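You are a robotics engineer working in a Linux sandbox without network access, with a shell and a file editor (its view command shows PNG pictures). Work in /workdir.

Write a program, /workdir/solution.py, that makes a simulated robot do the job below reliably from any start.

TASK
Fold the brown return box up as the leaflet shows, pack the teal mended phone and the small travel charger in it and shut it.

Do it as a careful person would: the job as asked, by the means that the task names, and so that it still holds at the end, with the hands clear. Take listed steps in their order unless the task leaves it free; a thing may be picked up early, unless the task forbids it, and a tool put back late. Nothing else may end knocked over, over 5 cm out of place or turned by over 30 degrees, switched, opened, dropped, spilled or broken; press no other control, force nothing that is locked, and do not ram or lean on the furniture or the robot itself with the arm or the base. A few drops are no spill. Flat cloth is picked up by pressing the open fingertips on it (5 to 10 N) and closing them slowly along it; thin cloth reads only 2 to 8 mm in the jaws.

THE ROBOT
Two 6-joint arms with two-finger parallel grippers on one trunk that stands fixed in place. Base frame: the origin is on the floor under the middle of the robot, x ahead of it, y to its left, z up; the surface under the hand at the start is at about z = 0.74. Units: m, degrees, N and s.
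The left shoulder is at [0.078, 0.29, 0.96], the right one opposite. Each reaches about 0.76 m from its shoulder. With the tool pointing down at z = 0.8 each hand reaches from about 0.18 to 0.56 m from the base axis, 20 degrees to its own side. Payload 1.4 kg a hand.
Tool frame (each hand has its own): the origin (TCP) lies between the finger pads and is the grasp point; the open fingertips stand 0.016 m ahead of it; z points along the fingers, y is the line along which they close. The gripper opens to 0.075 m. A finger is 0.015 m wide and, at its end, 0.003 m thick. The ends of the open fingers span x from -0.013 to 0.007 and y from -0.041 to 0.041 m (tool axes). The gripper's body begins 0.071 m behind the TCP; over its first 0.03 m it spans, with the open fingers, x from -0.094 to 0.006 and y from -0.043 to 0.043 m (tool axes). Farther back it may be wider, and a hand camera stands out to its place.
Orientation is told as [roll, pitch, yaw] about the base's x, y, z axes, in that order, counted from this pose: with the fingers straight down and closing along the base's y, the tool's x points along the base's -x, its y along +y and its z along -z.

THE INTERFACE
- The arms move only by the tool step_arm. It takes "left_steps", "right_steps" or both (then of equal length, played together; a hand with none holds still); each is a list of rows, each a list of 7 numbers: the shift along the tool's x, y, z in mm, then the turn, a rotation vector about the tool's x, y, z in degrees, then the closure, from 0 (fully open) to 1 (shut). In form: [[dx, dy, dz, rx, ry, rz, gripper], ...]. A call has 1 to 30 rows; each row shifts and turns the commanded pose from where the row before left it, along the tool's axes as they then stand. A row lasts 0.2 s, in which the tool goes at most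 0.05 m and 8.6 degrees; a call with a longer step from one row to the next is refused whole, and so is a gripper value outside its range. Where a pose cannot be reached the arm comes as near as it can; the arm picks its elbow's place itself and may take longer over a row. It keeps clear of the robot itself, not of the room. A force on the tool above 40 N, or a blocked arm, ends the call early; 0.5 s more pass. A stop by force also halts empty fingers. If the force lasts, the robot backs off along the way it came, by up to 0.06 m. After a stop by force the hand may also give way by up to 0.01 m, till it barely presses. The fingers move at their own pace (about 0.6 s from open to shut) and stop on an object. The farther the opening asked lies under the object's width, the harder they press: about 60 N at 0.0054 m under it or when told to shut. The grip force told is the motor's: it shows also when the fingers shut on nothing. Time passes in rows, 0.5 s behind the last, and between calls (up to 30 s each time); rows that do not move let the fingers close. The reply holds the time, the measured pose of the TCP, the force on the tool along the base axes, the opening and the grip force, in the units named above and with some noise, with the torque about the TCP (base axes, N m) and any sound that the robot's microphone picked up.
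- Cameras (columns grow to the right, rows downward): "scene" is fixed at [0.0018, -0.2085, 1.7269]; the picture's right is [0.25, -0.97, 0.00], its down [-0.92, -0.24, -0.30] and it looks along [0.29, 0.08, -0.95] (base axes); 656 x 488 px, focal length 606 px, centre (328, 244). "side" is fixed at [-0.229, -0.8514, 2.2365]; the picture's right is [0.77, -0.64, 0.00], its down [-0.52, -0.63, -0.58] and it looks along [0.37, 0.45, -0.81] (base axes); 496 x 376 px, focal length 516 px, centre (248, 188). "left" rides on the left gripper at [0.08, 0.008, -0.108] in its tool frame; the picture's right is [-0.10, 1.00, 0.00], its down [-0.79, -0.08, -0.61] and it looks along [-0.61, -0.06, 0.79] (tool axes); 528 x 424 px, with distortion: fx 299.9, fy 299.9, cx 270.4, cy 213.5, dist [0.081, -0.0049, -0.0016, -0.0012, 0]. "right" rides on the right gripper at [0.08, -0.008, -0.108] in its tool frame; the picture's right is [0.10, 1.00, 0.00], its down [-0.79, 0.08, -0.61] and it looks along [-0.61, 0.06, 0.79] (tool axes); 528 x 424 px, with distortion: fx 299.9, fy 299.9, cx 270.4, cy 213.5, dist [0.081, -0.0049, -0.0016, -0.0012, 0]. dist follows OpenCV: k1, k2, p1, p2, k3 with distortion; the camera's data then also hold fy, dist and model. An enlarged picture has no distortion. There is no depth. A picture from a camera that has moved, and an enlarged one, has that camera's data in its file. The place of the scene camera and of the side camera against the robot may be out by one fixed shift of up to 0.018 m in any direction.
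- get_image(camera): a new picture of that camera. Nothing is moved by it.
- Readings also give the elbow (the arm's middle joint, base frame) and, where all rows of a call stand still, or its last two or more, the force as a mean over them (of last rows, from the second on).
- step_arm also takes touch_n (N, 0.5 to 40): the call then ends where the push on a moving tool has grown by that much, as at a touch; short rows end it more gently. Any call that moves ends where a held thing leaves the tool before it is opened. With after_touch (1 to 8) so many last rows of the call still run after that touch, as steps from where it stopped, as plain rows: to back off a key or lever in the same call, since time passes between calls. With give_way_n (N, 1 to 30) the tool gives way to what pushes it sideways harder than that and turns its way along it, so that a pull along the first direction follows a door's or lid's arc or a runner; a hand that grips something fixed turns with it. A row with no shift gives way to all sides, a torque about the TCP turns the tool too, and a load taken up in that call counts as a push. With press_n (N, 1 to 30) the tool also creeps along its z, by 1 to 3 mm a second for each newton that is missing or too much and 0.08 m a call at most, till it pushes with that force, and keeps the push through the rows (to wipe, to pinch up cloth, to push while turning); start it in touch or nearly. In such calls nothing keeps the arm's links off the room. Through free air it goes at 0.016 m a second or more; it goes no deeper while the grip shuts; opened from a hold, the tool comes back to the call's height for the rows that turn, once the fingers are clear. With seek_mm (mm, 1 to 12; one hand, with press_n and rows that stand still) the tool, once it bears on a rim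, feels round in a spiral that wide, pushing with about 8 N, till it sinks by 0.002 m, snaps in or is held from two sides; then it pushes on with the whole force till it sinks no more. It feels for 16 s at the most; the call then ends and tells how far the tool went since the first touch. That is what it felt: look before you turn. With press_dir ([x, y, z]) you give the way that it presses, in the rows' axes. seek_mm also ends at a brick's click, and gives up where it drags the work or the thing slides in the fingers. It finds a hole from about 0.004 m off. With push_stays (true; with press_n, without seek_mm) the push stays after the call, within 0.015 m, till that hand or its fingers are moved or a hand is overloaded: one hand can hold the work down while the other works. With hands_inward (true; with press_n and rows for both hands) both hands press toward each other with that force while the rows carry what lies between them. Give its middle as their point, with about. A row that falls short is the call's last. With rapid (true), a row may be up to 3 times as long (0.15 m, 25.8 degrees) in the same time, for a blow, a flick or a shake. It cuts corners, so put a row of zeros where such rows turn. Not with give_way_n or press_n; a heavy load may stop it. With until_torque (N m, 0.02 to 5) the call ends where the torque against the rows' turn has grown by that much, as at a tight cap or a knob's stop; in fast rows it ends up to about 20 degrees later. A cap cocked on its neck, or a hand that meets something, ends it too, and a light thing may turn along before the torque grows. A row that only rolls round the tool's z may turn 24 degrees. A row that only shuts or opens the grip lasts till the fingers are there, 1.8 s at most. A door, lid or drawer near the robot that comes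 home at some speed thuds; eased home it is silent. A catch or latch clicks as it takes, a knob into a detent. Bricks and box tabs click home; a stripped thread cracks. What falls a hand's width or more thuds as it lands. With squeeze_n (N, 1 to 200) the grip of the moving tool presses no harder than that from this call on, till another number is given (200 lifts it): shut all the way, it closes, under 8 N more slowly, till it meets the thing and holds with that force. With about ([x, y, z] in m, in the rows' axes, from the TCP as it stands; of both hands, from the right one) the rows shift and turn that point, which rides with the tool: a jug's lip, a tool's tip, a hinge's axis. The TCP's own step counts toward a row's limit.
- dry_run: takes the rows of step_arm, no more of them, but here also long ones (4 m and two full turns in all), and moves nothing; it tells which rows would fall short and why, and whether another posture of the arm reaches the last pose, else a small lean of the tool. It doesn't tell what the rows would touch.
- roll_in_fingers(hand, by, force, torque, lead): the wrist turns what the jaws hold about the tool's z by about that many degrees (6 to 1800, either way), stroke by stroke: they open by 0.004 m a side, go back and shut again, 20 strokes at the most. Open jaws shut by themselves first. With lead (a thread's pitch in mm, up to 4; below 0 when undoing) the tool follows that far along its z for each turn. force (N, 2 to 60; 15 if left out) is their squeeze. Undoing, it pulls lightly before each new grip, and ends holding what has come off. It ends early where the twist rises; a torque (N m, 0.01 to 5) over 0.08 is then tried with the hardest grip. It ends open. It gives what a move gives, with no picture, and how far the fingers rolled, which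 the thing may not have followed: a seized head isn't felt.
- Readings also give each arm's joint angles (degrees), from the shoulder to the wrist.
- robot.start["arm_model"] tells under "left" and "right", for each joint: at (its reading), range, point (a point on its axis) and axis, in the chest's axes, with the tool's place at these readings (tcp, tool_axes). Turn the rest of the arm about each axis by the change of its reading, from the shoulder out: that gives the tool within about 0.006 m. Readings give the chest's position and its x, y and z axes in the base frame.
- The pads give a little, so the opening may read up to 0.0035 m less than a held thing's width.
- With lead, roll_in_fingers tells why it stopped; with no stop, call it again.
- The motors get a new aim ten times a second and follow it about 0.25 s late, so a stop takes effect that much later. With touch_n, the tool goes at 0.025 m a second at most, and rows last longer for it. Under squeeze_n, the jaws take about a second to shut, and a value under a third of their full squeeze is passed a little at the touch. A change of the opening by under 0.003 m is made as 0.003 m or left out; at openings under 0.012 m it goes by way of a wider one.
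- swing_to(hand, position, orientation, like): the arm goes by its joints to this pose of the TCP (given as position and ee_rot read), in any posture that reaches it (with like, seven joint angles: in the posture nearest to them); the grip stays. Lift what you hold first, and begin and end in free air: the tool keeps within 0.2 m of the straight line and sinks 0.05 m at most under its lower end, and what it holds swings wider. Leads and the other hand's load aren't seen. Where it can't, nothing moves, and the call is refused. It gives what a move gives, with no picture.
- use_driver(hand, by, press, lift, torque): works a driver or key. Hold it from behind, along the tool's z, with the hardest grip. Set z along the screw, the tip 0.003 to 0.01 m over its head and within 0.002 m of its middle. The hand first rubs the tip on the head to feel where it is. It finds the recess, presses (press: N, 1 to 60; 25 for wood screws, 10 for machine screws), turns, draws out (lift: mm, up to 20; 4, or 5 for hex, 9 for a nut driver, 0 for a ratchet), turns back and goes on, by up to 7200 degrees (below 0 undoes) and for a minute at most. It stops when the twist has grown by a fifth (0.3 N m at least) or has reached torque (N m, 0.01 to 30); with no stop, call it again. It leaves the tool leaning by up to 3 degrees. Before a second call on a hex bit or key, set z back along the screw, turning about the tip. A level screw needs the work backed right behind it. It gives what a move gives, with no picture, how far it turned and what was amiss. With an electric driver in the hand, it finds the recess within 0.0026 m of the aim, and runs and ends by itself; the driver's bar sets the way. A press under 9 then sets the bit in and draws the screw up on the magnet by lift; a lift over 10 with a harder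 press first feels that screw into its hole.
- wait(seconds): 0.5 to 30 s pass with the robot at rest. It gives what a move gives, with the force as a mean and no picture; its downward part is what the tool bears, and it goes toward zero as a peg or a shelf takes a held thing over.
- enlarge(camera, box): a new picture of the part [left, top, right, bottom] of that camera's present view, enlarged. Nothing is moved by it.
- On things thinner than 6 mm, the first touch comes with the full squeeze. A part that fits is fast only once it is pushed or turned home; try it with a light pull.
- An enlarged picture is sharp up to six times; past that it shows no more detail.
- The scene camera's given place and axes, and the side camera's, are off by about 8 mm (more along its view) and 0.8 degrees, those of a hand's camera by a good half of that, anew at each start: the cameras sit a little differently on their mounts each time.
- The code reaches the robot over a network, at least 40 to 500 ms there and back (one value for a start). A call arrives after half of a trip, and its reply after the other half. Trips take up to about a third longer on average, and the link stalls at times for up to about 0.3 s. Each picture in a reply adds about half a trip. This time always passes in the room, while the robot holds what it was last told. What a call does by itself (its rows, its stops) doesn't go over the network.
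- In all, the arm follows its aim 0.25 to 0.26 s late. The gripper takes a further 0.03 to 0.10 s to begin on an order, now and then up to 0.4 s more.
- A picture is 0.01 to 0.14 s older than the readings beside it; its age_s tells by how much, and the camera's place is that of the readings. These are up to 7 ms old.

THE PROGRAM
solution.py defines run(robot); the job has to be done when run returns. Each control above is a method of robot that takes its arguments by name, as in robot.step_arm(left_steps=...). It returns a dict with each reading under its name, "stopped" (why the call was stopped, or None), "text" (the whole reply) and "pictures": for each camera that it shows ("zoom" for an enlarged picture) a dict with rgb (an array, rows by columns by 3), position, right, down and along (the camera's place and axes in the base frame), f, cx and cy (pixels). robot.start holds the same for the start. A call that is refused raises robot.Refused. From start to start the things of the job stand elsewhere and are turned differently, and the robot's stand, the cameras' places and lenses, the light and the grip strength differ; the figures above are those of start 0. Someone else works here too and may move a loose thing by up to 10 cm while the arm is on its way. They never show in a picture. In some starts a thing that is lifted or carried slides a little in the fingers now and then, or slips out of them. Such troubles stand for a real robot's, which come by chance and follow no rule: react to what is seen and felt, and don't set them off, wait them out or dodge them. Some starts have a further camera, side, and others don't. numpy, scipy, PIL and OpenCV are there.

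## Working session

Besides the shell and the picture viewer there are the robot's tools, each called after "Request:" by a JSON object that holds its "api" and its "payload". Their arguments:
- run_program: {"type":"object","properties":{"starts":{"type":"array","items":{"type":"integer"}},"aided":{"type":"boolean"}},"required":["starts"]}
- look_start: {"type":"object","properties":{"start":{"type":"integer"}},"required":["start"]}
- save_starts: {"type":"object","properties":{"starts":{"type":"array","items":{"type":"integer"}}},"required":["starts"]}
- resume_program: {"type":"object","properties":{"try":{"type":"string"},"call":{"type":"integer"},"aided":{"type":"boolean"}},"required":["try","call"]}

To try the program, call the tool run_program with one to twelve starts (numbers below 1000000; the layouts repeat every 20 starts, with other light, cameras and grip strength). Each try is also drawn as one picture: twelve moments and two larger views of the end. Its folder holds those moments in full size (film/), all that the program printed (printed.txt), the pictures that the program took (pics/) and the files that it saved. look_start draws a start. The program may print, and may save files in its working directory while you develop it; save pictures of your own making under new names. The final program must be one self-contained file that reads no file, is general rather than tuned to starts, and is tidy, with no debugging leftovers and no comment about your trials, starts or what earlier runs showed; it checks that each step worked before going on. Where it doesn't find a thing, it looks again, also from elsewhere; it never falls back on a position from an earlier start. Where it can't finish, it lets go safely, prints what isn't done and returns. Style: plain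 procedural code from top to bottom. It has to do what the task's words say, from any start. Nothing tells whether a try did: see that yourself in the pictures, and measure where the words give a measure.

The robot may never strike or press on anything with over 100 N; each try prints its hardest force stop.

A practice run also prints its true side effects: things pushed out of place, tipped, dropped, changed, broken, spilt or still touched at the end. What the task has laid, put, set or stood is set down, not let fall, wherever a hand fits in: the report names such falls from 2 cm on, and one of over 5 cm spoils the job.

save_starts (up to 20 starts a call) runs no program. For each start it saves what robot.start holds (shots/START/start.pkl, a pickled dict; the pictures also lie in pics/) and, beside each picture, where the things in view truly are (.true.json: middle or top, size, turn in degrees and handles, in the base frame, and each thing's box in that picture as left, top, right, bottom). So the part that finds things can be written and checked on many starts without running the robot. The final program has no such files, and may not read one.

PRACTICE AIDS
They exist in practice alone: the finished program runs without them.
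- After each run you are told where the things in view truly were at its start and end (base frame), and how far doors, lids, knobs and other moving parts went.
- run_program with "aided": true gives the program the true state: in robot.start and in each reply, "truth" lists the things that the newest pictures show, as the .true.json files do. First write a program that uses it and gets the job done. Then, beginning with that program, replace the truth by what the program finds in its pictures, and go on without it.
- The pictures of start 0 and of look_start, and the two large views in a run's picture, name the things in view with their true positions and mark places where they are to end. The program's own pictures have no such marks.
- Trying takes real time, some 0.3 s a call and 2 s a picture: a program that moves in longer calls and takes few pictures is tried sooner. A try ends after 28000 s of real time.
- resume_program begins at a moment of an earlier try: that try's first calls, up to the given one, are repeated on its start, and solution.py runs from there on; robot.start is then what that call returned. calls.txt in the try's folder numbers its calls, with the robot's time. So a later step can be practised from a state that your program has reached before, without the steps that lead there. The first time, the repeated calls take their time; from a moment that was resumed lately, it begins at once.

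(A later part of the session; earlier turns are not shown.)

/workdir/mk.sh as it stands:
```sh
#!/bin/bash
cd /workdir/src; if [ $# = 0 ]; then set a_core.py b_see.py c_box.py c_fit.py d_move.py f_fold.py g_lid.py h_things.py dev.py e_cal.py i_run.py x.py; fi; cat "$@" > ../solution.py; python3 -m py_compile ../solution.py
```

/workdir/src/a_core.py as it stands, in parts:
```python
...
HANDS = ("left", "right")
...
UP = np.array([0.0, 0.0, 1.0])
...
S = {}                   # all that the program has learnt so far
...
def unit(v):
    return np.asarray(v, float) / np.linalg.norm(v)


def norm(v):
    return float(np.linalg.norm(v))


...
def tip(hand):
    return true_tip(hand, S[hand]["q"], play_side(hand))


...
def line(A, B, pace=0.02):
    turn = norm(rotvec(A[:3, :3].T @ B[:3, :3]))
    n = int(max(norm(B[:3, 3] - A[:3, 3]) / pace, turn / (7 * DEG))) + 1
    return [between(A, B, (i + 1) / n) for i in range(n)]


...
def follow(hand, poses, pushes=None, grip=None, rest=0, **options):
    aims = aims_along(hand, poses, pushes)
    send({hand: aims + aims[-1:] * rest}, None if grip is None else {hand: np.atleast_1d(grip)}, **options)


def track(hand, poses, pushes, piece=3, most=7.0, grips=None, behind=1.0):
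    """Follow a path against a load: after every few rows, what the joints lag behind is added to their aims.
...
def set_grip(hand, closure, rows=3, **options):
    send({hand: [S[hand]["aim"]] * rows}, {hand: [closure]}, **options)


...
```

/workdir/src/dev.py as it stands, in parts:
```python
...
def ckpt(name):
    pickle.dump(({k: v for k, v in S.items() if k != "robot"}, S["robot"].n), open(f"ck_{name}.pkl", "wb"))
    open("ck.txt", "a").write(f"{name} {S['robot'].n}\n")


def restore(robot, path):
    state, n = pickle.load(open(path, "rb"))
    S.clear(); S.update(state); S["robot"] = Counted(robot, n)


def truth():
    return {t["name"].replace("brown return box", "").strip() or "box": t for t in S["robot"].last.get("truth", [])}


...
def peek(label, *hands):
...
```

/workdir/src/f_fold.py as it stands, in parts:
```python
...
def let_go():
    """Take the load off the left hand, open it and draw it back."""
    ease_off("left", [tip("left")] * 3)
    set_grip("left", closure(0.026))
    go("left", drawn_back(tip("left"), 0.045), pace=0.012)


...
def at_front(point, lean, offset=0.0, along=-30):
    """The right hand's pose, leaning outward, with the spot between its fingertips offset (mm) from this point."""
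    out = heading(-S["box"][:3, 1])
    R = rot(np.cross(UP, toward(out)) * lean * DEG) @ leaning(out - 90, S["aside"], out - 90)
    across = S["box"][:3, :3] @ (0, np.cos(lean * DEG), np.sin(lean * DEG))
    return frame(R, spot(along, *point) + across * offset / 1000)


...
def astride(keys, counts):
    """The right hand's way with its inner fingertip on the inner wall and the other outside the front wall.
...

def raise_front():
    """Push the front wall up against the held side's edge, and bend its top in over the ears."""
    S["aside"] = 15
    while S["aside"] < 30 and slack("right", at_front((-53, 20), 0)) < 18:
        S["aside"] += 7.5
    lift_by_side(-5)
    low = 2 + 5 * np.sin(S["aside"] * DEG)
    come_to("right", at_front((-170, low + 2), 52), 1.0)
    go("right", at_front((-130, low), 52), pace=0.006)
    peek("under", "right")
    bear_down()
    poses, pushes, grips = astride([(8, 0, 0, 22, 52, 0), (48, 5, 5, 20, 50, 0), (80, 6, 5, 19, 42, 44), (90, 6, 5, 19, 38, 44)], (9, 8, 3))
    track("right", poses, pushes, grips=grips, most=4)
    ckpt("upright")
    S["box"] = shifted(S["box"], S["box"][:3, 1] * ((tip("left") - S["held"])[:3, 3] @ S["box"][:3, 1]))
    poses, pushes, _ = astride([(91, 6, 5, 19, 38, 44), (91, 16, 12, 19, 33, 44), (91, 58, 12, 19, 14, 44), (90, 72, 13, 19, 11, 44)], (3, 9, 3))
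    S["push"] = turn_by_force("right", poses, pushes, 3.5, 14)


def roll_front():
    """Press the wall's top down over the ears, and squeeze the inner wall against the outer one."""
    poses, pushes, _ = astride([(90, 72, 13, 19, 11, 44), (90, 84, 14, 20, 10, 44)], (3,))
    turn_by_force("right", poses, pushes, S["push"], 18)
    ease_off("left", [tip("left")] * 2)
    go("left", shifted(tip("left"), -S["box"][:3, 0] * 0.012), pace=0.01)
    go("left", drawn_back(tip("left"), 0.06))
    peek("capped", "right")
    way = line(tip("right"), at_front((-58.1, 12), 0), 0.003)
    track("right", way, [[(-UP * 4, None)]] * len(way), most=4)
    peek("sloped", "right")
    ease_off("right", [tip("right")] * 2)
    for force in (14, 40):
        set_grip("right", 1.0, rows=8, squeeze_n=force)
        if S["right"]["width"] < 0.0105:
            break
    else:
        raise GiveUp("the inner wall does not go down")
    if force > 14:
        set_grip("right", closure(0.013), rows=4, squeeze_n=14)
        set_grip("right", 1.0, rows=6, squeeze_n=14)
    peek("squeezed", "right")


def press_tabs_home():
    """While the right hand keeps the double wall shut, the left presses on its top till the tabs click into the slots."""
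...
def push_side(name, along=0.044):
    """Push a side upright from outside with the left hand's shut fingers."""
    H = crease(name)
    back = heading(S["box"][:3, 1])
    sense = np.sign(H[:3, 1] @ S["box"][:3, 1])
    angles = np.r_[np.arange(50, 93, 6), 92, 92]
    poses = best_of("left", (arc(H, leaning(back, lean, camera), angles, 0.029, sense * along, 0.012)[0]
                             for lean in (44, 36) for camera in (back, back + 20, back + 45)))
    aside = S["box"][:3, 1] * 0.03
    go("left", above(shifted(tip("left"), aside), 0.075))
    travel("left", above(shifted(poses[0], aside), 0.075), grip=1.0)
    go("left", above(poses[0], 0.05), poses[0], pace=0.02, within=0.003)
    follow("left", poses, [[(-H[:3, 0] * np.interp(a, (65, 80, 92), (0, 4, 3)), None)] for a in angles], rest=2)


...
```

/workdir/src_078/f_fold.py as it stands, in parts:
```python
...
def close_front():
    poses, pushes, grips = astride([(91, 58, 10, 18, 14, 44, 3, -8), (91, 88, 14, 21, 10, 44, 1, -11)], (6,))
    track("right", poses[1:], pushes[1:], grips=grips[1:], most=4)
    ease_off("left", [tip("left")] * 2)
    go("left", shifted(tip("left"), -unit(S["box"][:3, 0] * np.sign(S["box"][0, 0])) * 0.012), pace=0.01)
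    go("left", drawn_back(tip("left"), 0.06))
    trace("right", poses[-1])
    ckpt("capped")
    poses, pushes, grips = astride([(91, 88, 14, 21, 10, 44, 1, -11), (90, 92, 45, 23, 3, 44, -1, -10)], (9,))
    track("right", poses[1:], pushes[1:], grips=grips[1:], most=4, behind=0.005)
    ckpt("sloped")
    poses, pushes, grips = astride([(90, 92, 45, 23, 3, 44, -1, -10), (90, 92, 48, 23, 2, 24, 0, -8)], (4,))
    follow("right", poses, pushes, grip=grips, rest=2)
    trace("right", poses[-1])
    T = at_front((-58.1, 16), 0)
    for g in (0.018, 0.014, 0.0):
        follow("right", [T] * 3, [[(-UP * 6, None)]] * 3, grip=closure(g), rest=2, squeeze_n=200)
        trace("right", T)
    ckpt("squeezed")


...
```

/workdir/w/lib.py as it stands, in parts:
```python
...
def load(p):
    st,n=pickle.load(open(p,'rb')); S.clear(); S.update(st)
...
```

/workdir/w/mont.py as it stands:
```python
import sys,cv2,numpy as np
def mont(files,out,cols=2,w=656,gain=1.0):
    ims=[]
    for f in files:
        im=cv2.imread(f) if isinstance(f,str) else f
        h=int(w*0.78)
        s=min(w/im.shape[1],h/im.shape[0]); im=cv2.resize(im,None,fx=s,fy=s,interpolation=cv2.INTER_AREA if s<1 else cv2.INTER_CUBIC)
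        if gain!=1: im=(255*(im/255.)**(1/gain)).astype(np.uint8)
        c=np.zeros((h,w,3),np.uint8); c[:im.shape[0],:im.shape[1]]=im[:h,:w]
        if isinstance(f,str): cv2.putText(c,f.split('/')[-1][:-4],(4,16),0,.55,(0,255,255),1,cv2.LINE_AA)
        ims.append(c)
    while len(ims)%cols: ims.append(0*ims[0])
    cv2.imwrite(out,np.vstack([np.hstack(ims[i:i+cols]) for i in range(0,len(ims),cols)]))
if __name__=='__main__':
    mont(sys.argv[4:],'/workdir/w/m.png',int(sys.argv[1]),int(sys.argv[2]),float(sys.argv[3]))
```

Request:
{"api": "run_program", "payload": {"starts": [0,1,6], "aided": true}}

```text
start 0: the program ran to its end; ended at 618 s after 363 calls; force stops 0; side effects: none; picture: runs/098_start0/film.png
truly, at the start (base frame, m): brown return box middle [0.461, 0.104, 0.747], turned 41.0 degrees; teal mended phone middle [0.468, -0.189, 0.754], turned 89.0 degrees; brown return box inside top [0.46, 0.105, 0.749], turned 41.0 degrees; small travel charger middle [0.251, -0.179, 0.757], turned -36.0 degrees; brown return box left lid wing middle [0.287, 0.165, 0.747], turned to 0.0 degrees (shut 90.0, open 0.0); brown return box left back ear middle [0.332, 0.099, 0.747], turned to 0.0 degrees (shut 90.0, open 0.0); brown return box lid middle [0.358, 0.223, 0.747], turned to -0.0 degrees (shut 90.0, open 0.0); brown return box back wall middle [0.408, 0.165, 0.747], turned to -0.0 degrees (shut 90.0, open 0.0); brown return box lid flap middle [0.311, 0.277, 0.747], turned to -0.0 degrees (shut 90.0, open 0.0); brown return box left side middle [0.384, 0.037, 0.747], turned to -0.0 degrees (shut 90.0, open 0.0); brown return box right lid wing middle [0.425, 0.284, 0.747], turned to 0.0 degrees (shut 90.0, open 0.0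); brown return box right back ear middle [0.484, 0.23, 0.747], turned to 0.0 degrees (shut 90.0, open 0.0); brown return box left front ear middle [0.438, -0.025, 0.747], turned to -0.0 degrees (shut 90.0, open 0.0); brown return box right side middle [0.537, 0.17, 0.747], turned to 0.0 degrees (shut 90.0, open 0.0); brown return box front wall middle [0.514, 0.042, 0.747], turned to -0.0 degrees (shut 90.0, open 0.0); brown return box wall top middle [0.529, 0.025, 0.747], turned to 0.0 degrees (shut 90.0, open 0.0)
truly, at the end (base frame, m): brown return box middle [0.416, -0.005, 0.748], turned 12.0 degrees; teal mended phone middle [0.468, -0.189, 0.754], turned 89.0 degrees; brown return box inside top [0.415, -0.003, 0.749], turned 12.0 degrees; small travel charger middle [0.251, -0.179, 0.757], turned -36.0 degrees; brown return box lid flap middle [0.366, 0.218, 0.747], turned to 0.0 degrees (shut 90.0, open 0.0); brown return box left lid wing middle [0.292, 0.131, 0.748], turned to 0.2 degrees (shut 90.0, open 0.0); brown return box lid middle [0.382, 0.148, 0.748], turned to 0.1 degrees (shut 90.0, open 0.0); brown return box right lid wing middle [0.47, 0.171, 0.748], turned to 1.2 degrees (shut 90.0, open 0.0); leaflet middle [0.617, -0.301, 0.879], turned -93.0 degrees
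truly, parts that move: brown return box left lid wing turns from 90 (shut) to 0 (open) degrees: 0 at the start, 0 to 0.2 on the way, 0.2 at the end; brown return box left back ear turns from 90 (shut) to 0 (open) degrees: 0 at the start, -0.6 to 168.6 on the way, 92.9 at the end; brown return box lid turns from 90 (shut) to 0 (open) degrees: -0 at the start, -0.9 to 1.1 on the way, 0.1 at the end; brown return box back wall turns from 90 (shut) to 0 (open) degrees: -0 at the start, -1.4 to 2.5 on the way, -0.2 at the end; brown return box lid flap turns from 90 (shut) to 0 (open) degrees: -0 at the start, -0 to -0 on the way, 0 at the end; brown return box left side turns from 90 (shut) to 0 (open) degrees: -0 at the start, -0 to 134.3 on the way, 87.1 at the end; brown return box right lid wing turns from 90 (shut) to 0 (open) degrees: 0 at the start, 0 to 1.3 on the way, 1.2 at the end; brown return box right back ear turns from 90 (shut) to 0 (open) degrees: 0 at the start, -1.3 to 167.9 on the way, 92.5 at the end
cal 0.8 3.6 [(7, 3), (7, 6)] edge 0.199 -2
54 lay the blank by the board's edge: m99/82 at 436,105,80 err 0,0,0
89 first: m100/82 at 439,96,79 err -1,1,0 Rside 72(70)
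107 move the box: m100/77 at 417,153,88 err -1,1,0
152 second: m100/74 at 418,160,89 err -1,-0,0 Lside 68
169 move the box: m97/85 at 377,134,0 err -0,-0,-0
276 ears: m97/83 at 378,136,0 err -0,-0,-0 LfrE 79(81) LbkE 93(93) RfrE 77 RbkE 92(93)
raised r[-28 -55  42] w44 Fz7 box-1+1-1t0 | fr 91, inner 9, LfrE 118, Lside 76, RfrE 90, Rside 90, top 67 
pushed r[-26 -56  38] w44 Fz4 box+7-4-7t0 | fr 88, inner 8, LfrE 90, Lside 92, RfrE 89, Rside 88, top 80 
capped r[-26 -59  30] w44 Fz4 box+7-4-8t0 | fr 86, inner 9, LfrE 89, Lside 89, RfrE 89, Rside 89, top 96 
sloped r[-27 -51  13] w44 Fz6 box+7-4-8t0 | fr 88, inner 38, LfrE 90, Lside 90, RfrE 90, Rside 90, top 98 
Could not front this time: the inner wall does not go down
   >> 362 heard: thud
363 front: m100/86 at 409,-2,13 err -1,-1,1 Lside 76 Rside 78
NOT DONE: could not front

start 1: the program ran to its end; ended at 598 s after 376 calls; force stops 0; side effects: none; picture: runs/098_start1/film.png
truly, at the start (base frame, m): brown return box middle [0.468, 0.18, 0.747], turned -55.0 degrees; teal mended phone middle [0.472, -0.236, 0.754], turned 148.0 degrees; brown return box inside top [0.469, 0.181, 0.749], turned -55.0 degrees; small travel charger middle [0.416, -0.12, 0.757], turned -45.0 degrees; brown return box left side middle [0.41, 0.263, 0.747], turned to -0.0 degrees (shut 90.0, open 0.0); brown return box left front ear middle [0.342, 0.215, 0.747], turned to -0.0 degrees (shut 90.0, open 0.0); brown return box left back ear middle [0.476, 0.309, 0.747], turned to 0.0 degrees (shut 90.0, open 0.0); brown return box left lid wing middle [0.546, 0.346, 0.747], turned to 0.0 degrees (shut 90.0, open 0.0); brown return box front wall middle [0.401, 0.133, 0.747], turned to -0.0 degrees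 (shut 90.0, open 0.0); brown return box back wall middle [0.534, 0.227, 0.747], turned to -0.0 degrees (shut 90.0, open 0.0); brown return box wall top middle [0.382, 0.12, 0.747], turned to 0.0 degrees (shut 90.0, open 0.0); brown return box inner wall middle [0.364, 0.107, 0.747], turned to 0.0 degrees (shut 90.0, open 0.0); brown return box lid middle [0.596, 0.27, 0.747], turned to -0.0 degrees (shut 90.0, open 0.0)
truly, at the end (base frame, m): brown return box middle [0.394, 0.183, 0.747], turned -3.0 degrees; teal mended phone middle [0.472, -0.236, 0.754], turned 148.0 degrees; brown return box inside top [0.394, 0.184, 0.749], turned -3.0 degrees; small travel charger middle [0.416, -0.12, 0.757], turned -45.0 degrees; brown return box left lid wing middle [0.31, 0.346, 0.747], turned to 1.2 degrees (shut 90.0, open 0.0); brown return box lid flap middle [0.404, 0.411, 0.746], turned to 0.2 degrees (shut 90.0, open 0.0); brown return box lid middle [0.401, 0.34, 0.747], turned to -0.1 degrees (shut 90.0, open 0.0); brown return box left back ear middle [0.329, 0.243, 0.774], turned to 92.0 degrees (shut 90.0, open 0.0); brown return box back wall middle [0.398, 0.264, 0.747], turned to -0.3 degrees (shut 90.0, open 0.0); brown return box left side middle [0.306, 0.186, 0.766], turned to 68.2 degrees (shut 90.0, open 0.0); brown return box right lid wing middle [0.493, 0.338, 0.747], turned to 0.0 degrees (shut 90.0, open 0.0); brown return box right back ear middle [0.463, 0.238, 0.773], turned to 89.8 degrees (shut 90.0, open 0.0); brown return box left front ear middle [0.325, 0.125, 0.774], turned to 83.8 degrees (shut 90.0, open 0.0); brown return box inner wall middle [0.391, 0.111, 0.795], turned to 77.9 degrees (shut 90.0, open 0.0); brown return box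 right side middle [0.482, 0.179, 0.766], turned to 71.8 degrees (shut 90.0, open 0.0); brown return box front wall middle [0.391, 0.109, 0.763], turned to 52.5 degrees (shut 90.0, open 0.0)
truly, parts that move: brown return box left side turns from 90 (shut) to 0 (open) degrees: -0 at the start, -0 to 130.8 on the way, 68.2 at the end; brown return box left front ear turns from 90 (shut) to 0 (open) degrees: -0 at the start, -0 to 150.5 on the way, 83.8 at the end; brown return box left back ear turns from 90 (shut) to 0 (open) degrees: 0 at the start, 0 to 167.2 on the way, 92 at the end; brown return box left lid wing turns from 90 (shut) to 0 (open) degrees: 0 at the start, 0 to 1.3 on the way, 1.2 at the end; brown return box front wall turns from 90 (shut) to 0 (open) degrees: -0 at the start, -1.7 to 91.6 on the way, 52.5 at the end; brown return box back wall turns from 90 (shut) to 0 (open) degrees: -0 at the start, -0.8 to 2.3 on the way, -0.3 at the end; brown return box wall top turns from 90 (shut) to 0 (open) degrees: 0 at the start, -0.2 to 98.6 on the way, 18.2 at the end; brown return box inner wall turns from 90 (shut) to 0 (open) degrees: 0 at the start, 0 to 131 on the way, 77.9 at the end
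cal 0.82 2.9 [(7, 4), (7, 5)] edge 0.242 0
54 lay the blank by the board's edge: m100/100 at 377,160,-83 err -0,0,0
90 first: m99/100 at 384,151,-82 err -0,-0,-0 Lside 69(68)
107 move the box: m99/100 at 379,200,-90 err -1,0,-0
148 second: m100/100 at 381,205,-91 err -1,0,0 Rside 70(72)
166 move the box: m98/100 at 380,176,-2 err -2,-0,0
blocked l[139 -92  18] w14 Fz1 box+4-4-0t0 | LfrE 84, Lside 64, Rside 71 
Could not ears this time: something is in the way of the left hand
259 ears: m98/100 at 383,172,-2 err -0,0,0 LfrE 82(84) LbkE 92(92) RbkE 90(90)
293 ears: m98/100 at 384,173,-2 err 0,-0,0 RfrE 78
raised r[-31 -57  42] w45 Fz8 box-1-0-0t0 | fr 91, inner 10, LfrE 124, Lside 71, RfrE 91, Rside 91, top 65 
pushed r[-27 -57  40] w45 Fz4 box+7-5-7t0 | fr 90, inner 8, LfrE 90, Lside 92, RfrE 90, Rside 88, top 70 
capped r[-28 -59  25] w45 Fz5 box+7-6-7t0 | fr 90, inner 11, LfrE 90, Lside 91, RfrE 90, Rside 90, top 98 
sloped r[-27 -51  11] w45 Fz4 box+6-12-5t0 | fr 89, inner 26, LfrE 90, Lside 90, RfrE 90, Rside 90, top 96 
Could not front this time: the inner wall does not go down
376 front: m100/100 at 384,183,-3 err 0,-1,0 fr 55(52) inner 84(78!)
NOT DONE: could not front

start 6: the program ran to its end; ended at 509 s after 339 calls; force stops 0; side effects: none; picture: runs/098_start6/film.png
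truly, at the start (base frame, m): brown return box middle [0.405, 0.143, 0.747], turned -92.0 degrees; teal mended phone middle [0.484, -0.181, 0.754], turned -107.0 degrees; brown return box inside top [0.407, 0.143, 0.749], turned -92.0 degrees; small travel charger middle [0.29, -0.237, 0.757], turned 96.0 degrees; brown return box left front ear middle [0.327, 0.247, 0.747], turned to -0.0 degrees (shut 90.0, open 0.0); brown return box left side middle [0.409, 0.244, 0.747], turned to -0.0 degrees (shut 90.0, open 0.0); brown return box inner wall middle [0.278, 0.148, 0.747], turned to 0.0 degrees (shut 90.0, open 0.0); brown return box left back ear middle [0.489, 0.241, 0.747], turned to 0.0 degrees (shut 90.0, open 0.0); brown return box wall top middle [0.301, 0.147, 0.747], turned to 0.0 degrees (shut 90.0, open 0.0); brown return box front wall middle [0.324, 0.146, 0.747], turned to -0.0 degrees (shut 90.0, open 0.0)
truly, at the end (base frame, m): brown return box middle [0.385, 0.108, 0.747], turned 5.0 degrees; teal mended phone middle [0.484, -0.181, 0.754], turned -107.0 degrees; brown return box inside top [0.384, 0.11, 0.749], turned 5.0 degrees; small travel charger middle [0.29, -0.237, 0.757], turned 96.0 degrees; brown return box lid flap middle [0.364, 0.336, 0.747], turned to 0.0 degrees (shut 90.0, open 0.0); brown return box left lid wing middle [0.279, 0.259, 0.747], turned to 1.1 degrees (shut 90.0, open 0.0); brown return box lid middle [0.371, 0.265, 0.747], turned to -0.5 degrees (shut 90.0, open 0.0); brown return box left back ear middle [0.316, 0.159, 0.771], turned to 92.7 degrees (shut 90.0, open 0.0); brown return box right lid wing middle [0.461, 0.275, 0.747], turned to 0.0 degrees (shut 90.0, open 0.0); brown return box back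 wall middle [0.377, 0.189, 0.748], turned to 0.1 degrees (shut 90.0, open 0.0); brown return box right back ear middle [0.443, 0.171, 0.771], turned to 91.3 degrees (shut 90.0, open 0.0); brown return box left side middle [0.299, 0.1, 0.767], turned to 77.2 degrees (shut 90.0, open 0.0)
truly, parts that move: brown return box left front ear turns from 90 (shut) to 0 (open) degrees: -0 at the start, -0.8 to 147.2 on the way, 89 at the end; brown return box left side turns from 90 (shut) to 0 (open) degrees: -0 at the start, -0 to 134.4 on the way, 77.2 at the end; brown return box inner wall turns from 90 (shut) to 0 (open) degrees: 0 at the start, 0 to 108.6 on the way, 75.1 at the end; brown return box left back ear turns from 90 (shut) to 0 (open) degrees: 0 at the start, -0.8 to 168.9 on the way, 92.7 at the end; brown return box wall top turns from 90 (shut) to 0 (open) degrees: 0 at the start, -0.2 to 98.5 on the way, 67.3 at the end; brown return box front wall turns from 90 (shut) to 0 (open) degrees: -0 at the start, -1.2 to 91.6 on the way, 85.9 at the end; brown return box right front ear turns from 90 (shut) to 0 (open) degrees: -0 at the start, -0.3 to 144.9 on the way, 89 at the end; brown return box right side turns from 90 (shut) to 0 (open) degrees: 0 at the start, 0 to 134.1 on the way, 87.2 at the end
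cal 0.61 2.2 [(7, 5), (7, 5)] edge 0.216 3
73 first: m98/100 at 419,141,-90 err -1,-0,0 Lside 71(70)
91 move the box: m99/100 at 377,170,-88 err -0,-0,0
136 second: m99/100 at 379,178,-89 err -1,0,0 Rside 70
154 move the box: m99/100 at 389,148,3 err -1,1,0
254 ears: m98/100 at 390,150,3 err -1,0,0 LfrE 79(81) LbkE 92(93) RfrE 76 RbkE 92(92)
raised r[-28 -59  41] w44 Fz7 box-1-2-0t0 | fr 91, inner 10, LfrE 121, Lside 76, RfrE 97, Rside 91, top 66 
pushed r[-25 -58  37] w44 Fz3 box+7-7-7t0 | fr 91, inner 8, LfrE 90, Lside 92, RfrE 90, Rside 88, top 79 
capped r[-26 -59  31] w44 Fz4 box+7-7-7t0 | fr 90, inner 9, LfrE 90, Lside 89, RfrE 90, Rside 89, top 92 
sloped r[-26 -52  14] w44 Fz5 box+7-7-7t0 | fr 91, inner 32, LfrE 90, Lside 90, RfrE 90, Rside 90, top 98 
Could not front this time: the inner wall does not go down
339 front: m100/100 at 392,111,6 err -1,-1,0 fr 57 top 22 inner 84 Lside 76(77) Rside 78
NOT DONE: could not front
```

```bash
cd /workdir && for s in 0 1 6; do cat runs/098_start$s/ck.txt | tr '\n' ';'; echo; done; python3 w/mont.py 3 520 1.2 runs/098_start{0,1,6}/p_*sloped.png runs/098_start{0,1,6}/p_*front.png
```

```text
cal 37;54 54;89 89;first 89;107 107;152 152;second 152;169 169;276 276;ears 276;upright 309;pushed 338;363 363;
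cal 37;54 54;90 90;first 90;107 107;148 148;second 148;166 166;259 259;293 293;ears 293;upright 327;pushed 352;376 376;
cal 37;73 73;first 73;91 91;136 136;second 136;154 154;254 254;ears 254;upright 289;pushed 314;339 339;
```

View /workdir/w/m.png

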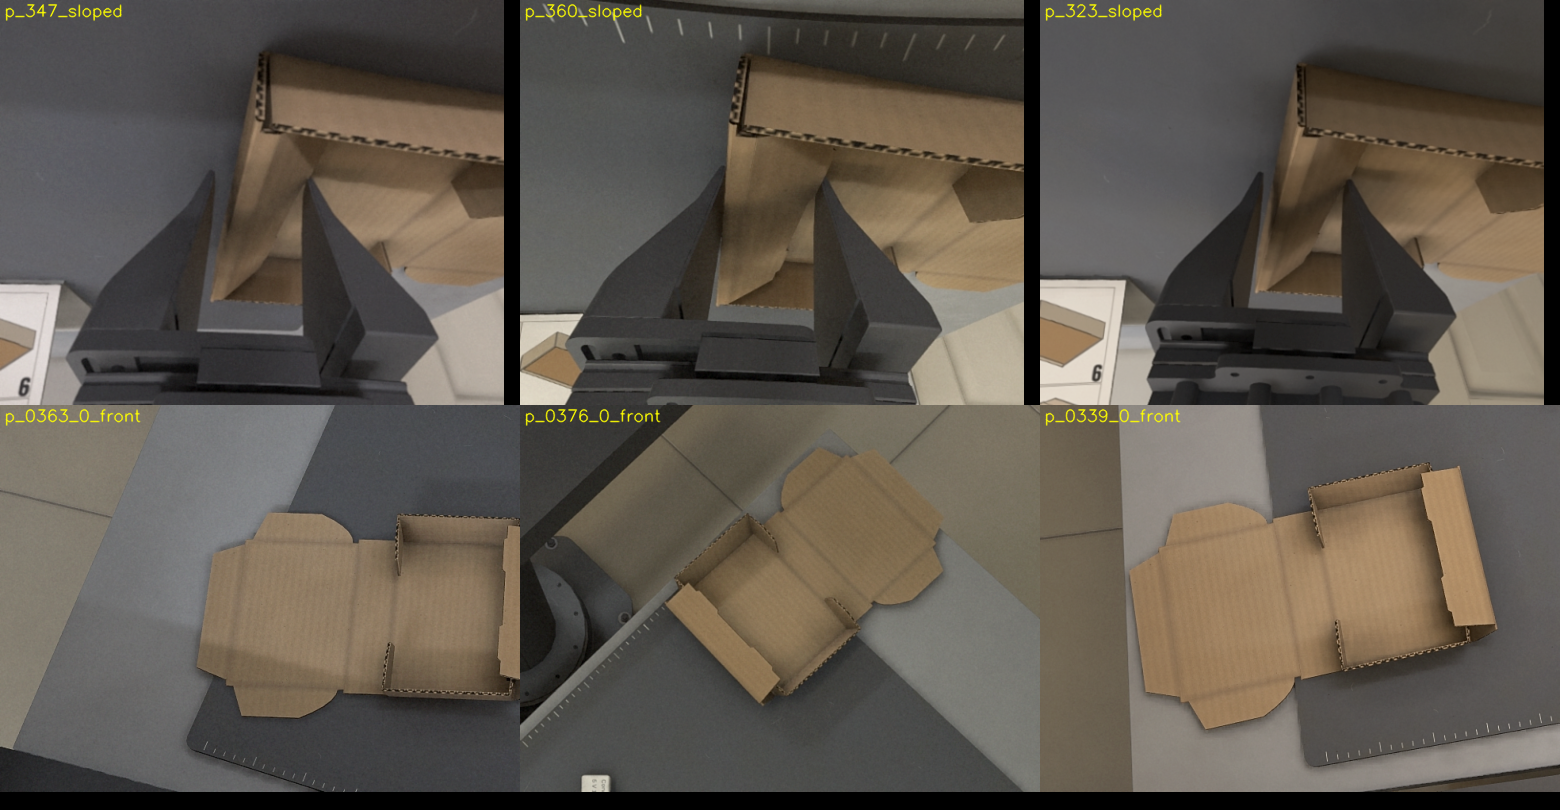

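```bash
cd /workdir && python3 - <<'E'
p='src/f_fold.py'; s=open(p).read()
s=s.replace('''    ckpt("upright")
    S["box"] = shifted''','''

def bend_top():
    S["box"] = shifted''')
s=s.replace('''    raise_front()
    peek("raised", "right")
    let_go()
''','''    raise_front()
    ckpt("upright")
    bend_top()
    peek("raised", "right")
    let_go()
    ckpt("raised")
''')
s=s.replace('''        set_grip("right", 1.0, rows=8, squeeze_n=force)
''','''        set_grip("right", 1.0, rows=8, squeeze_n=force)
        peek(f"squeeze {force} {S['right']['width'] * 1000:.1f}", "right")
''')
s=s.replace('''    follow("left", poses, [[(-H[:3, 0] * np.interp(a, (65, 80, 92), (0, 4, 3)), None)] for a in angles], rest=2)''',
'''    track("left", poses, [[(-H[:3, 0] * np.interp(a, (65, 80, 92), (0, 1.5, 1.5)), None)] for a in angles], most=2)''')
open(p,'w').write(s)
E
cat > src/x.py <<'E'


def run(robot):
    restore(robot, "/workdir/runs/098_start6/ck_upright.pkl")
    S["peeks"] = ["blocked", "raised", "pushed", "capped", "sloped", "squeeze", "press"]
    bend_top()
    peek("raised", "right")
    let_go()
    ckpt("raised")
    S["trace"] = "right"; S["watch"] = ["side", "front", "top"]
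    push_side("left side")
    S["trace"] = None
    roll_front()
    ckpt("squeezed")
    press_tabs_home()
E
./mk.sh
```

```text
(no output)
```

Request:
{"api": "resume_program", "payload": {"try": "098_start6", "call": 289, "aided": true}}

```text
start 6: the program ran to its end; ended at 534 s after 85 calls; force stops 0; side effects: return box front is still touched; return box roll is still touched; return box left front ear is still touched; return box inner is still touched; picture: runs/099_start6/film.png
truly, at the start (base frame, m): brown return box middle [0.405, 0.143, 0.747], turned -92.0 degrees; teal mended phone middle [0.484, -0.181, 0.754], turned -107.0 degrees; brown return box inside top [0.407, 0.143, 0.749], turned -92.0 degrees; small travel charger middle [0.29, -0.237, 0.757], turned 96.0 degrees; brown return box left front ear middle [0.327, 0.247, 0.747], turned to -0.0 degrees (shut 90.0, open 0.0); brown return box left side middle [0.409, 0.244, 0.747], turned to -0.0 degrees (shut 90.0, open 0.0); brown return box inner wall middle [0.278, 0.148, 0.747], turned to 0.0 degrees (shut 90.0, open 0.0); brown return box left back ear middle [0.489, 0.241, 0.747], turned to 0.0 degrees (shut 90.0, open 0.0); brown return box wall top middle [0.301, 0.147, 0.747], turned to 0.0 degrees (shut 90.0, open 0.0); brown return box front wall middle [0.324, 0.146, 0.747], turned to -0.0 degrees (shut 90.0, open 0.0)
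truly, at the end (base frame, m): brown return box middle [0.384, 0.162, 0.748], turned 3.0 degrees; teal mended phone middle [0.484, -0.181, 0.754], turned -107.0 degrees; brown return box inside top [0.384, 0.164, 0.749], turned 3.0 degrees; small travel charger middle [0.29, -0.237, 0.757], turned 96.0 degrees; brown return box left front ear middle [0.321, 0.1, 0.775], turned to 87.7 degrees (shut 90.0, open 0.0); brown return box right front ear middle [0.46, 0.106, 0.777], turned to 86.9 degrees (shut 90.0, open 0.0); brown return box front wall middle [0.387, 0.099, 0.767], turned to 86.0 degrees (shut 90.0, open 0.0); brown return box wall top middle [0.387, 0.098, 0.79], turned to -0.9 degrees (shut 90.0, open 0.0); brown return box inner wall middle [0.387, 0.1, 0.812], turned to 13.8 degrees (shut 90.0, open 0.0); brown return box right side middle [0.477, 0.167, 0.764], turned to 54.2 degrees (shut 90.0, open 0.0); brown return box left side middle [0.295, 0.158, 0.766], turned to 68.1 degrees (shut 90.0, open 0.0); brown return box right back ear middle [0.456, 0.223, 0.776], turned to 91.3 degrees (shut 90.0, open 0.0); brown return box left back ear middle [0.314, 0.216, 0.774], turned to 92.7 degrees (shut 90.0, open 0.0); brown return box back wall middle [0.381, 0.244, 0.747], turned to -1.3 degrees (shut 90.0, open 0.0); brown return box right lid wing middle [0.468, 0.326, 0.745], turned to 0.0 degrees (shut 90.0, open 0.0); brown return box lid middle [0.377, 0.319, 0.745], turned to -0.8 degrees (shut 90.0, open 0.0)
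truly, parts that move: brown return box left front ear turns from 90 (shut) to 0 (open) degrees: -0 at the start, -0.8 to 147.2 on the way, 87.7 at the end; brown return box left side turns from 90 (shut) to 0 (open) degrees: -0 at the start, -0 to 134.4 on the way, 68.1 at the end; brown return box inner wall turns from 90 (shut) to 0 (open) degrees: 0 at the start, 0 to 36.2 on the way, 13.8 at the end; brown return box left back ear turns from 90 (shut) to 0 (open) degrees: 0 at the start, -0.8 to 168.9 on the way, 92.7 at the end; brown return box wall top turns from 90 (shut) to 0 (open) degrees: 0 at the start, -0.9 to 98.5 on the way, -0.9 at the end; brown return box front wall turns from 90 (shut) to 0 (open) degrees: -0 at the start, -1.2 to 91.6 on the way, 86 at the end; brown return box right front ear turns from 90 (shut) to 0 (open) degrees: -0 at the start, -0.3 to 144.9 on the way, 86.9 at the end; brown return box right side turns from 90 (shut) to 0 (open) degrees: 0 at the start, 0 to 134.1 on the way, 54.2 at the end
raised r[-28 -59  42] w44 Fz8 box-1-2-0t0 | fr 91, inner 10, LfrE 120, Lside 76, RfrE 98, Rside 91, top 66 
w0 [-105.9   45.9   19.4] [1.8 1.9 0.5] F [-0.  -0.2 -1.5] box+1+0-0t0 top 75, front 91, Lfront ear 125, Lside 81, Rfront ear 92, Rside 88
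w0 [-90.8  44.8  28.1] [4.2 0.8 1. ] F [-2.3 -0.7  0.1] box+1+0-0t0 top 78, Lfront ear 108, front 91, Lside 86, Rfront ear 92, Rside 88
w0 [-86.4  45.2  29.2] [-0.9  1.2  0.1] F [-2.4 -1.   0.8] box+1+0-0t0 top 80, Lfront ear 90, front 90, Lside 92, Rfront ear 92, Rside 88
w0 [-86.   45.5  29.2] [-0.5  1.5  0.1] F [-2.2 -0.1  1.7] box+1+0-0t0 top 81, Lfront ear 90, front 90, Lside 92, Rfront ear 91, Rside 88
capped r[-28 -55  35] w44 Fz4 box+1+0-0t0 | fr 89, inner 8, LfrE 89, Lside 88, RfrE 90, Rside 88, top 84 
sloped r[-29 -49   9] w44 Fz2 box+0-8+1t0 | fr 86, inner 26, LfrE 89, Lside 89, RfrE 89, Rside 89, top 90 
squeeze 14 8.5 r[-30 -50   6] w8 Fz0 box+1+16-0t0 | fr 78, inner 13, LfrE 84, Lside 69, RfrE 84, Rside 70, top 13 
squeezed r[-30 -50   6] w8 Fz0 box+1+16-0t0 | fr 78, inner 13, LfrE 84, Lside 69, RfrE 84, Rside 70, top 13 
press left 16 l[ 39 -47  30] w0 Fz10 r[-28 -49   7] w6 Fz4 box+4+13-0t0 | fr 86, inner 13, LfrE 88, Lside 68, RfrE 91, Rside 92 
press left 24 l[ 39 -47  28] w0 Fz18 r[-27 -49   7] w6 Fz4 box+4+13-0t0 | fr 86, inner 13, LfrE 88, Lside 68, RfrE 91, Rside 92 
press left 16 l[ 43 -48  32] w0 Fz11 r[-27 -51   8] w6 Fz7 box+4+11-0t0 | fr 86, inner 14, LfrE 88, Lside 68, RfrE 94, Rside 93 
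press left 24 l[ 43 -47  30] w0 Fz18 r[-27 -51   8] w6 Fz0 box+4+11-0t0 | fr 86, inner 14, LfrE 88, Lside 68, RfrE 95, Rside 93 
press right 7 l[ 43 -46  30] w0 Fz18 r[-28 -52   7] w6 Fz10 box+4+11-0t0 | fr 86, inner 14, LfrE 88, Lside 68, RfrE 95, Rside 93 
press left 29 l[ 43 -46  29] w0 Fz23 r[-28 -52   7] w6 Fz14 box+4+11-0t0 | fr 86, inner 14, LfrE 88, Lside 68, RfrE 95, Rside 93
```

```bash
cd /workdir && python3 - <<'E'
p='src/dev.py'; s=open(p).read()
s=s.replace('''def truth():''','''def auto(robot):
    import glob
    for d in sorted(glob.glob("/workdir/runs/*_start*"), reverse=True)[:400]:
        if not os.path.exists(d + "/ck.txt") or not os.path.exists(d + "/calls.txt"): continue
        times = {l.split()[0]: float(l.split()[1]) for l in open(d + "/calls.txt") if l[0].isdigit()}
        for name, n in [l.split() for l in open(d + "/ck.txt")][::-1]:
            if abs(times.get(n, -9) - robot.start["time_s"]) < 0.2:
                state, m = pickle.load(open(f"{d}/ck_{name}.pkl", "rb"))
                if m == int(n) and all(norm(np.subtract(state["reply"][h + "_position"], robot.start[h + "_position"])) < 0.001 for h in HANDS):
                    restore(robot, f"{d}/ck_{name}.pkl")
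                    return name
    raise RuntimeError("no checkpoint")


def truth():''',1)
open(p,'w').write(s)
p='src/f_fold.py'; s=open(p).read()
old=s[s.index('''    way = line(tip("right"), at_front((-58.1, 12), 0), 0.003)'''):s.index('''    peek("sloped", "right")''')]
s=s.replace(old,'''    ckpt("capped")
    slope_down()


def slope_down():
    keys = [(90, 86, 14, 20, 10, 44), (90, 94, 14, 21, 8, 32), (90, 95, 30, 23, 4, 28), (90, 95, 50, 24, 0, 23), (90, 95, 65, 24, 0, 18)]
    poses, pushes, grips = astride(keys, (2, 4, 4, 2))
    track("right", poses[1:], [[(UP * (UP @ unit(way)) * S["push"], point)] for (way, point), in pushes[1:]], piece=2, grips=grips[1:], most=4)
''')
open(p,'w').write(s)
E
cat > src/x.py <<'E'


def run(robot):
    auto(robot)
    S["peeks"] = ["blocked", "raised", "pushed", "capped", "sloped", "squeeze", "press"]
    bend_top()
    peek("raised", "right")
    let_go()
    push_side("left side")
    peek("pushed", "right")
    ckpt("pushed")
    print(S["push"])
    S["trace"] = "right"; S["watch"] = ["front wall", "top", "inner"]
    roll_front()
    S["trace"] = None
    ckpt("squeezed")
    press_tabs_home()
E
./mk.sh
```

```text
(no output)
```

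Request:
{"api": "resume_program", "payload": {"try": "098_start6", "call": 289, "aided": true}}

```text
start 6: the program crashed; ended at 493 s after 55 calls; force stops 0; side effects: return box front is still touched; return box inner is still touched; picture: runs/100_start6/film.png
truly, at the start (base frame, m): brown return box middle [0.405, 0.143, 0.747], turned -92.0 degrees; teal mended phone middle [0.484, -0.181, 0.754], turned -107.0 degrees; brown return box inside top [0.407, 0.143, 0.749], turned -92.0 degrees; small travel charger middle [0.29, -0.237, 0.757], turned 96.0 degrees; brown return box left front ear middle [0.327, 0.247, 0.747], turned to -0.0 degrees (shut 90.0, open 0.0); brown return box left side middle [0.409, 0.244, 0.747], turned to -0.0 degrees (shut 90.0, open 0.0); brown return box inner wall middle [0.278, 0.148, 0.747], turned to 0.0 degrees (shut 90.0, open 0.0); brown return box left back ear middle [0.489, 0.241, 0.747], turned to 0.0 degrees (shut 90.0, open 0.0); brown return box wall top middle [0.301, 0.147, 0.747], turned to 0.0 degrees (shut 90.0, open 0.0); brown return box front wall middle [0.324, 0.146, 0.747], turned to -0.0 degrees (shut 90.0, open 0.0)
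truly, at the end (base frame, m): brown return box middle [0.383, 0.151, 0.749], turned 3.0 degrees; teal mended phone middle [0.484, -0.181, 0.754], turned -107.0 degrees; brown return box inside top [0.383, 0.153, 0.751], turned 3.0 degrees; small travel charger middle [0.29, -0.237, 0.757], turned 96.0 degrees; brown return box wall top middle [0.386, 0.094, 0.789], turned to 96.7 degrees (shut 90.0, open 0.0); brown return box left front ear middle [0.329, 0.091, 0.77], turned to 89.5 degrees (shut 90.0, open 0.0); brown return box front wall middle [0.386, 0.09, 0.77], turned to 89.1 degrees (shut 90.0, open 0.0); brown return box inner wall middle [0.385, 0.105, 0.771], turned to 59.4 degrees (shut 90.0, open 0.0); brown return box left side middle [0.302, 0.148, 0.769], turned to 89.9 degrees (shut 90.0, open 0.0); brown return box left back ear middle [0.321, 0.206, 0.767], turned to 93.0 degrees (shut 90.0, open 0.0); brown return box right front ear middle [0.443, 0.096, 0.77], turned to 89.5 degrees (shut 90.0, open 0.0); brown return box left lid wing middle [0.285, 0.306, 0.744], turned to 1.1 degrees (shut 90.0, open 0.0); brown return box right side middle [0.465, 0.156, 0.769], turned to 89.9 degrees (shut 90.0, open 0.0); brown return box back wall middle [0.379, 0.232, 0.747], turned to -0.6 degrees (shut 90.0, open 0.0); brown return box lid middle [0.376, 0.308, 0.744], turned to -0.1 degrees (shut 90.0, open 0.0); brown return box right back ear middle [0.44, 0.212, 0.767], turned to 91.6 degrees (shut 90.0, open 0.0)
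truly, parts that move: brown return box left front ear turns from 90 (shut) to 0 (open) degrees: -0 at the start, -0 to 121.5 on the way, 89.5 at the end; brown return box left side turns from 90 (shut) to 0 (open) degrees: -0 at the start, -0 to 91.2 on the way, 89.9 at the end; brown return box inner wall turns from 90 (shut) to 0 (open) degrees: 0 at the start, 0 to 59.4 on the way, 59.4 at the end; brown return box left back ear turns from 90 (shut) to 0 (open) degrees: 0 at the start, 0 to 93 on the way, 93 at the end; brown return box wall top turns from 90 (shut) to 0 (open) degrees: 0 at the start, 0 to 98.7 on the way, 96.7 at the end; brown return box front wall turns from 90 (shut) to 0 (open) degrees: -0 at the start, -0 to 91.6 on the way, 89.1 at the end; brown return box right back ear turns from 90 (shut) to 0 (open) degrees: 91.6 at the start, 91.6 to 91.6 on the way, 91.6 at the end; brown return box right side turns from 90 (shut) to 0 (open) degrees: 90.7 at the start, 87.8 to 91 on the way, 89.9 at the end
raised r[-28 -59  41] w44 Fz6 box-1-2-0t0 | fr 91, inner 10, LfrE 121, Lside 76, RfrE 98, Rside 91, top 67 
pushed r[-28 -57  42] w44 Fz3 box+1+0-1t0 | fr 90, inner 8, LfrE 90, Lside 91, RfrE 90, Rside 88, top 70 
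6.300000000000001
0 6.3 w44 [-27.9 -57.4  41.6] [2.1 1.4 0.9] F [0.2 0.9 2.7] box+1+0-1t0 top 70, inner 8, front 90
3 6.3 w44 [-28.5 -57.5  30.5] [ 1.5 -0.4 -4.8] F [-0.  -0.8  5.5] box+1+0-1t0 top 91, inner 9, front 90
capped r[-28 -58  30] w44 Fz4 box+2-1-1t0 | fr 89, inner 9, LfrE 89, Lside 89, RfrE 89, Rside 89, top 94 
w32 [-28.3 -55.   30. ] [ 1.7 -4.2 -1.8] F [-1.2 -2.9  7.1] box+0-2-1t0 top 98, inner 12, front 87
w32 [-28.1 -51.7  28.5] [ 1.9 -1.9 -0.5] F [ 0.  -3.5  7.7] box+0-2-1t0 top 99, inner 14, front 87
w30 [-28.5 -51.8  27.7] [ 1.5 -2.3  1.7] F [-0.9 -3.4  7.4] box+0-2-1t0 top 99, inner 18, front 87
w26 [-28.5 -53.2  26.7] [ 1.5 -3.   3.7] F [-1.6 -4.   8.3] box+0-2-1t0 top 98, inner 26, front 88
w25 [-28.7 -53.5  26.1] [ 1.3 -2.   6. ] F [-1.6 -5.6  8.6] box+0-2-1t0 top 98, inner 30, front 88
STOP stopped in row 2 (right hand): the held thing left the tool; the comma [0.1, 0.2, 0.3] [0.3, -0.4, 2.3]
w17 [-28.4 -56.   25.4] [ 1.6 -1.6  8.7] F [ 1.2 -0.4  4.4] box+0-2-1t0 top 98, inner 52, front 89
sloped r[-28 -56  25] w17 Fz4 box+0-2-1t0 | fr 89, inner 52, LfrE 90, Lside 90, RfrE 90, Rside 90, top 98 
squeeze 14 15.3 r[-27 -56  26] w15 Fz-1 box+2-1-0t1 | fr 90, inner 55, LfrE 90, Lside 90, RfrE 90, Rside 90, top 98 
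squeeze 40 13.7 r[-26 -56  28] w14 Fz2 box+2+0+1t1 | fr 89, inner 59, LfrE 90, Lside 90, RfrE 90, Rside 90, top 97 
Traceback (most recent call last):
  File "solution.py", line 2131, in run
    roll_front()
    ~~~~~~~~~~^^
  File "solution.py", line 1468, in roll_front
    slope_down()
    ~~~~~~~~~~^^
  File "solution.py", line 1483, in slope_down
    raise GiveUp("the inner wall does not go down")
<run_path>.GiveUp: the inner wall does not go down
```

```bash
cd /workdir && python3 - <<'E'
p='src/f_fold.py'; s=open(p).read()
old=s[s.index('''    keys = [(90, 86, 14, 20, 10, 44)'''):s.index('''    peek("sloped", "right")''')]
s=s.replace(old,'''    poses, pushes, grips = astride([(90, 86, 14, 20, 10, 44), (90, 94, 14, 21, 6, 31)], (3,))
    follow("right", poses[1:], [[(unit(way) * S["push"], point)] for (way, point), in pushes[1:]], grips[1:])
    way = line(tip("right"), at_front((-47.5, 10), 0), 0.003)
    track("right", way, [[(-UP * (S["push"] + 1), None)]] * len(way), piece=2, most=6, behind=0.004)
''')
open(p,'w').write(s)
E
cat > src/x.py <<'E'


def run(robot):
    at = auto(robot)
    S["peeks"] = ["blocked", "raised", "pushed", "capped", "sloped", "squeeze ", "press"]
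    try:
        if at == "upright":
            bend_top()
            peek("raised", "right")
            let_go()
            push_side("left side")
            peek("pushed", "right")
            ckpt("pushed")
        print(S["push"])
        S["trace"] = "right"; S["watch"] = ["front wall", "top", "inner"]
        slope_down() if at == "capped" else roll_front()
        S["trace"] = None
        ckpt("squeezed")
        press_tabs_home()
    except GiveUp as e:
        print(e)
E
./mk.sh; cat runs/100_start6/ck.txt
```

```text
pushed 318
capped 325
```

Request:
{"api": "resume_program", "payload": {"try": "100_start6", "call": 325, "aided": true}}

```text
start 6: the program crashed; ended at 477 s after 0 calls; force stops 0; side effects: return box inner is still touched; picture: runs/101_start6/film.png
truly, at the start (base frame, m): brown return box middle [0.405, 0.143, 0.747], turned -92.0 degrees; teal mended phone middle [0.484, -0.181, 0.754], turned -107.0 degrees; brown return box inside top [0.407, 0.143, 0.749], turned -92.0 degrees; small travel charger middle [0.29, -0.237, 0.757], turned 96.0 degrees; brown return box left front ear middle [0.327, 0.247, 0.747], turned to -0.0 degrees (shut 90.0, open 0.0); brown return box left side middle [0.409, 0.244, 0.747], turned to -0.0 degrees (shut 90.0, open 0.0); brown return box inner wall middle [0.278, 0.148, 0.747], turned to 0.0 degrees (shut 90.0, open 0.0); brown return box left back ear middle [0.489, 0.241, 0.747], turned to 0.0 degrees (shut 90.0, open 0.0); brown return box wall top middle [0.301, 0.147, 0.747], turned to 0.0 degrees (shut 90.0, open 0.0); brown return box front wall middle [0.324, 0.146, 0.747], turned to -0.0 degrees (shut 90.0, open 0.0)
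truly, at the end (base frame, m): brown return box middle [0.383, 0.15, 0.747], turned 1.0 degrees; teal mended phone middle [0.484, -0.181, 0.754], turned -107.0 degrees; brown return box inside top [0.382, 0.152, 0.749], turned 1.0 degrees; small travel charger middle [0.29, -0.237, 0.757], turned 96.0 degrees; brown return box wall top middle [0.384, 0.092, 0.786], turned to 93.9 degrees (shut 90.0, open 0.0); brown return box left front ear middle [0.326, 0.091, 0.767], turned to 89.4 degrees (shut 90.0, open 0.0); brown return box inner wall middle [0.383, 0.114, 0.782], turned to 8.8 degrees (shut 90.0, open 0.0); brown return box front wall middle [0.384, 0.088, 0.767], turned to 88.9 degrees (shut 90.0, open 0.0); brown return box left side middle [0.301, 0.149, 0.767], turned to 89.4 degrees (shut 90.0, open 0.0); brown return box left back ear middle [0.322, 0.206, 0.767], turned to 93.0 degrees (shut 90.0, open 0.0); brown return box right front ear middle [0.441, 0.093, 0.767], turned to 89.4 degrees (shut 90.0, open 0.0); brown return box left lid wing middle [0.288, 0.308, 0.747], turned to 1.1 degrees (shut 90.0, open 0.0); brown return box right side middle [0.464, 0.152, 0.767], turned to 89.4 degrees (shut 90.0, open 0.0); brown return box back wall middle [0.381, 0.232, 0.747], turned to -0.5 degrees (shut 90.0, open 0.0); brown return box lid middle [0.38, 0.308, 0.747], turned to 0.1 degrees (shut 90.0, open 0.0); brown return box right back ear middle [0.441, 0.209, 0.767], turned to 91.6 degrees (shut 90.0, open 0.0)
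truly, parts that move: brown return box left front ear turns from 90 (shut) to 0 (open) degrees: -0 at the start, -0 to 121.5 on the way, 89.4 at the end; brown return box left side turns from 90 (shut) to 0 (open) degrees: -0 at the start, -0 to 91.2 on the way, 89.4 at the end; brown return box inner wall turns from 90 (shut) to 0 (open) degrees: 0 at the start, 0 to 12.1 on the way, 8.8 at the end; brown return box left back ear turns from 90 (shut) to 0 (open) degrees: 0 at the start, 0 to 93 on the way, 93 at the end; brown return box wall top turns from 90 (shut) to 0 (open) degrees: 0 at the start, 0 to 93.9 on the way, 93.9 at the end; brown return box front wall turns from 90 (shut) to 0 (open) degrees: -0 at the start, -0 to 91.6 on the way, 88.9 at the end; brown return box right back ear turns from 90 (shut) to 0 (open) degrees: 91.6 at the start, 91.6 to 91.6 on the way, 91.6 at the end; brown return box right side turns from 90 (shut) to 0 (open) degrees: 90.7 at the start, 87.8 to 91 on the way, 89.4 at the end
Traceback (most recent call last):
  File "solution.py", line 2122, in run
    at = auto(robot)
  File "solution.py", line 1846, in auto
    raise RuntimeError("no checkpoint")
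RuntimeError: no checkpoint
```

```bash
cd /workdir && grep -n "^32[3-6] " runs/100_start6/calls.txt; head -3 runs/100_start6/calls.txt; tail -2 runs/101_start6/calls.txt; python3 - <<'E'
import pickle
st,n=pickle.load(open('/workdir/runs/100_start6/ck_capped.pkl','rb')); r=st['reply']; print(n,r['time_s'],r['left_position'],r['right_position'])
E
```

```text
323:323 475.7 s step_arm
324:324 476.9 s step_arm
325:325 477.0 s get_image
326:326 478.2 s step_arm
1 0.9 s swing_to
2 1.8 s swing_to
3 2.0 s get_image
324 476.9 s step_arm
325 477.0 s get_image
325 476.9 [0.2807, 0.2533, 0.8351] [0.3534, 0.0817, 0.7938]
```

```bash
cd /workdir && sed -i 's/robot.start\[h + "_position"\])) < 0.001/robot.start[h + "_position"])) < 0.008/' src/dev.py && ./mk.sh
```

```text
(no output)
```

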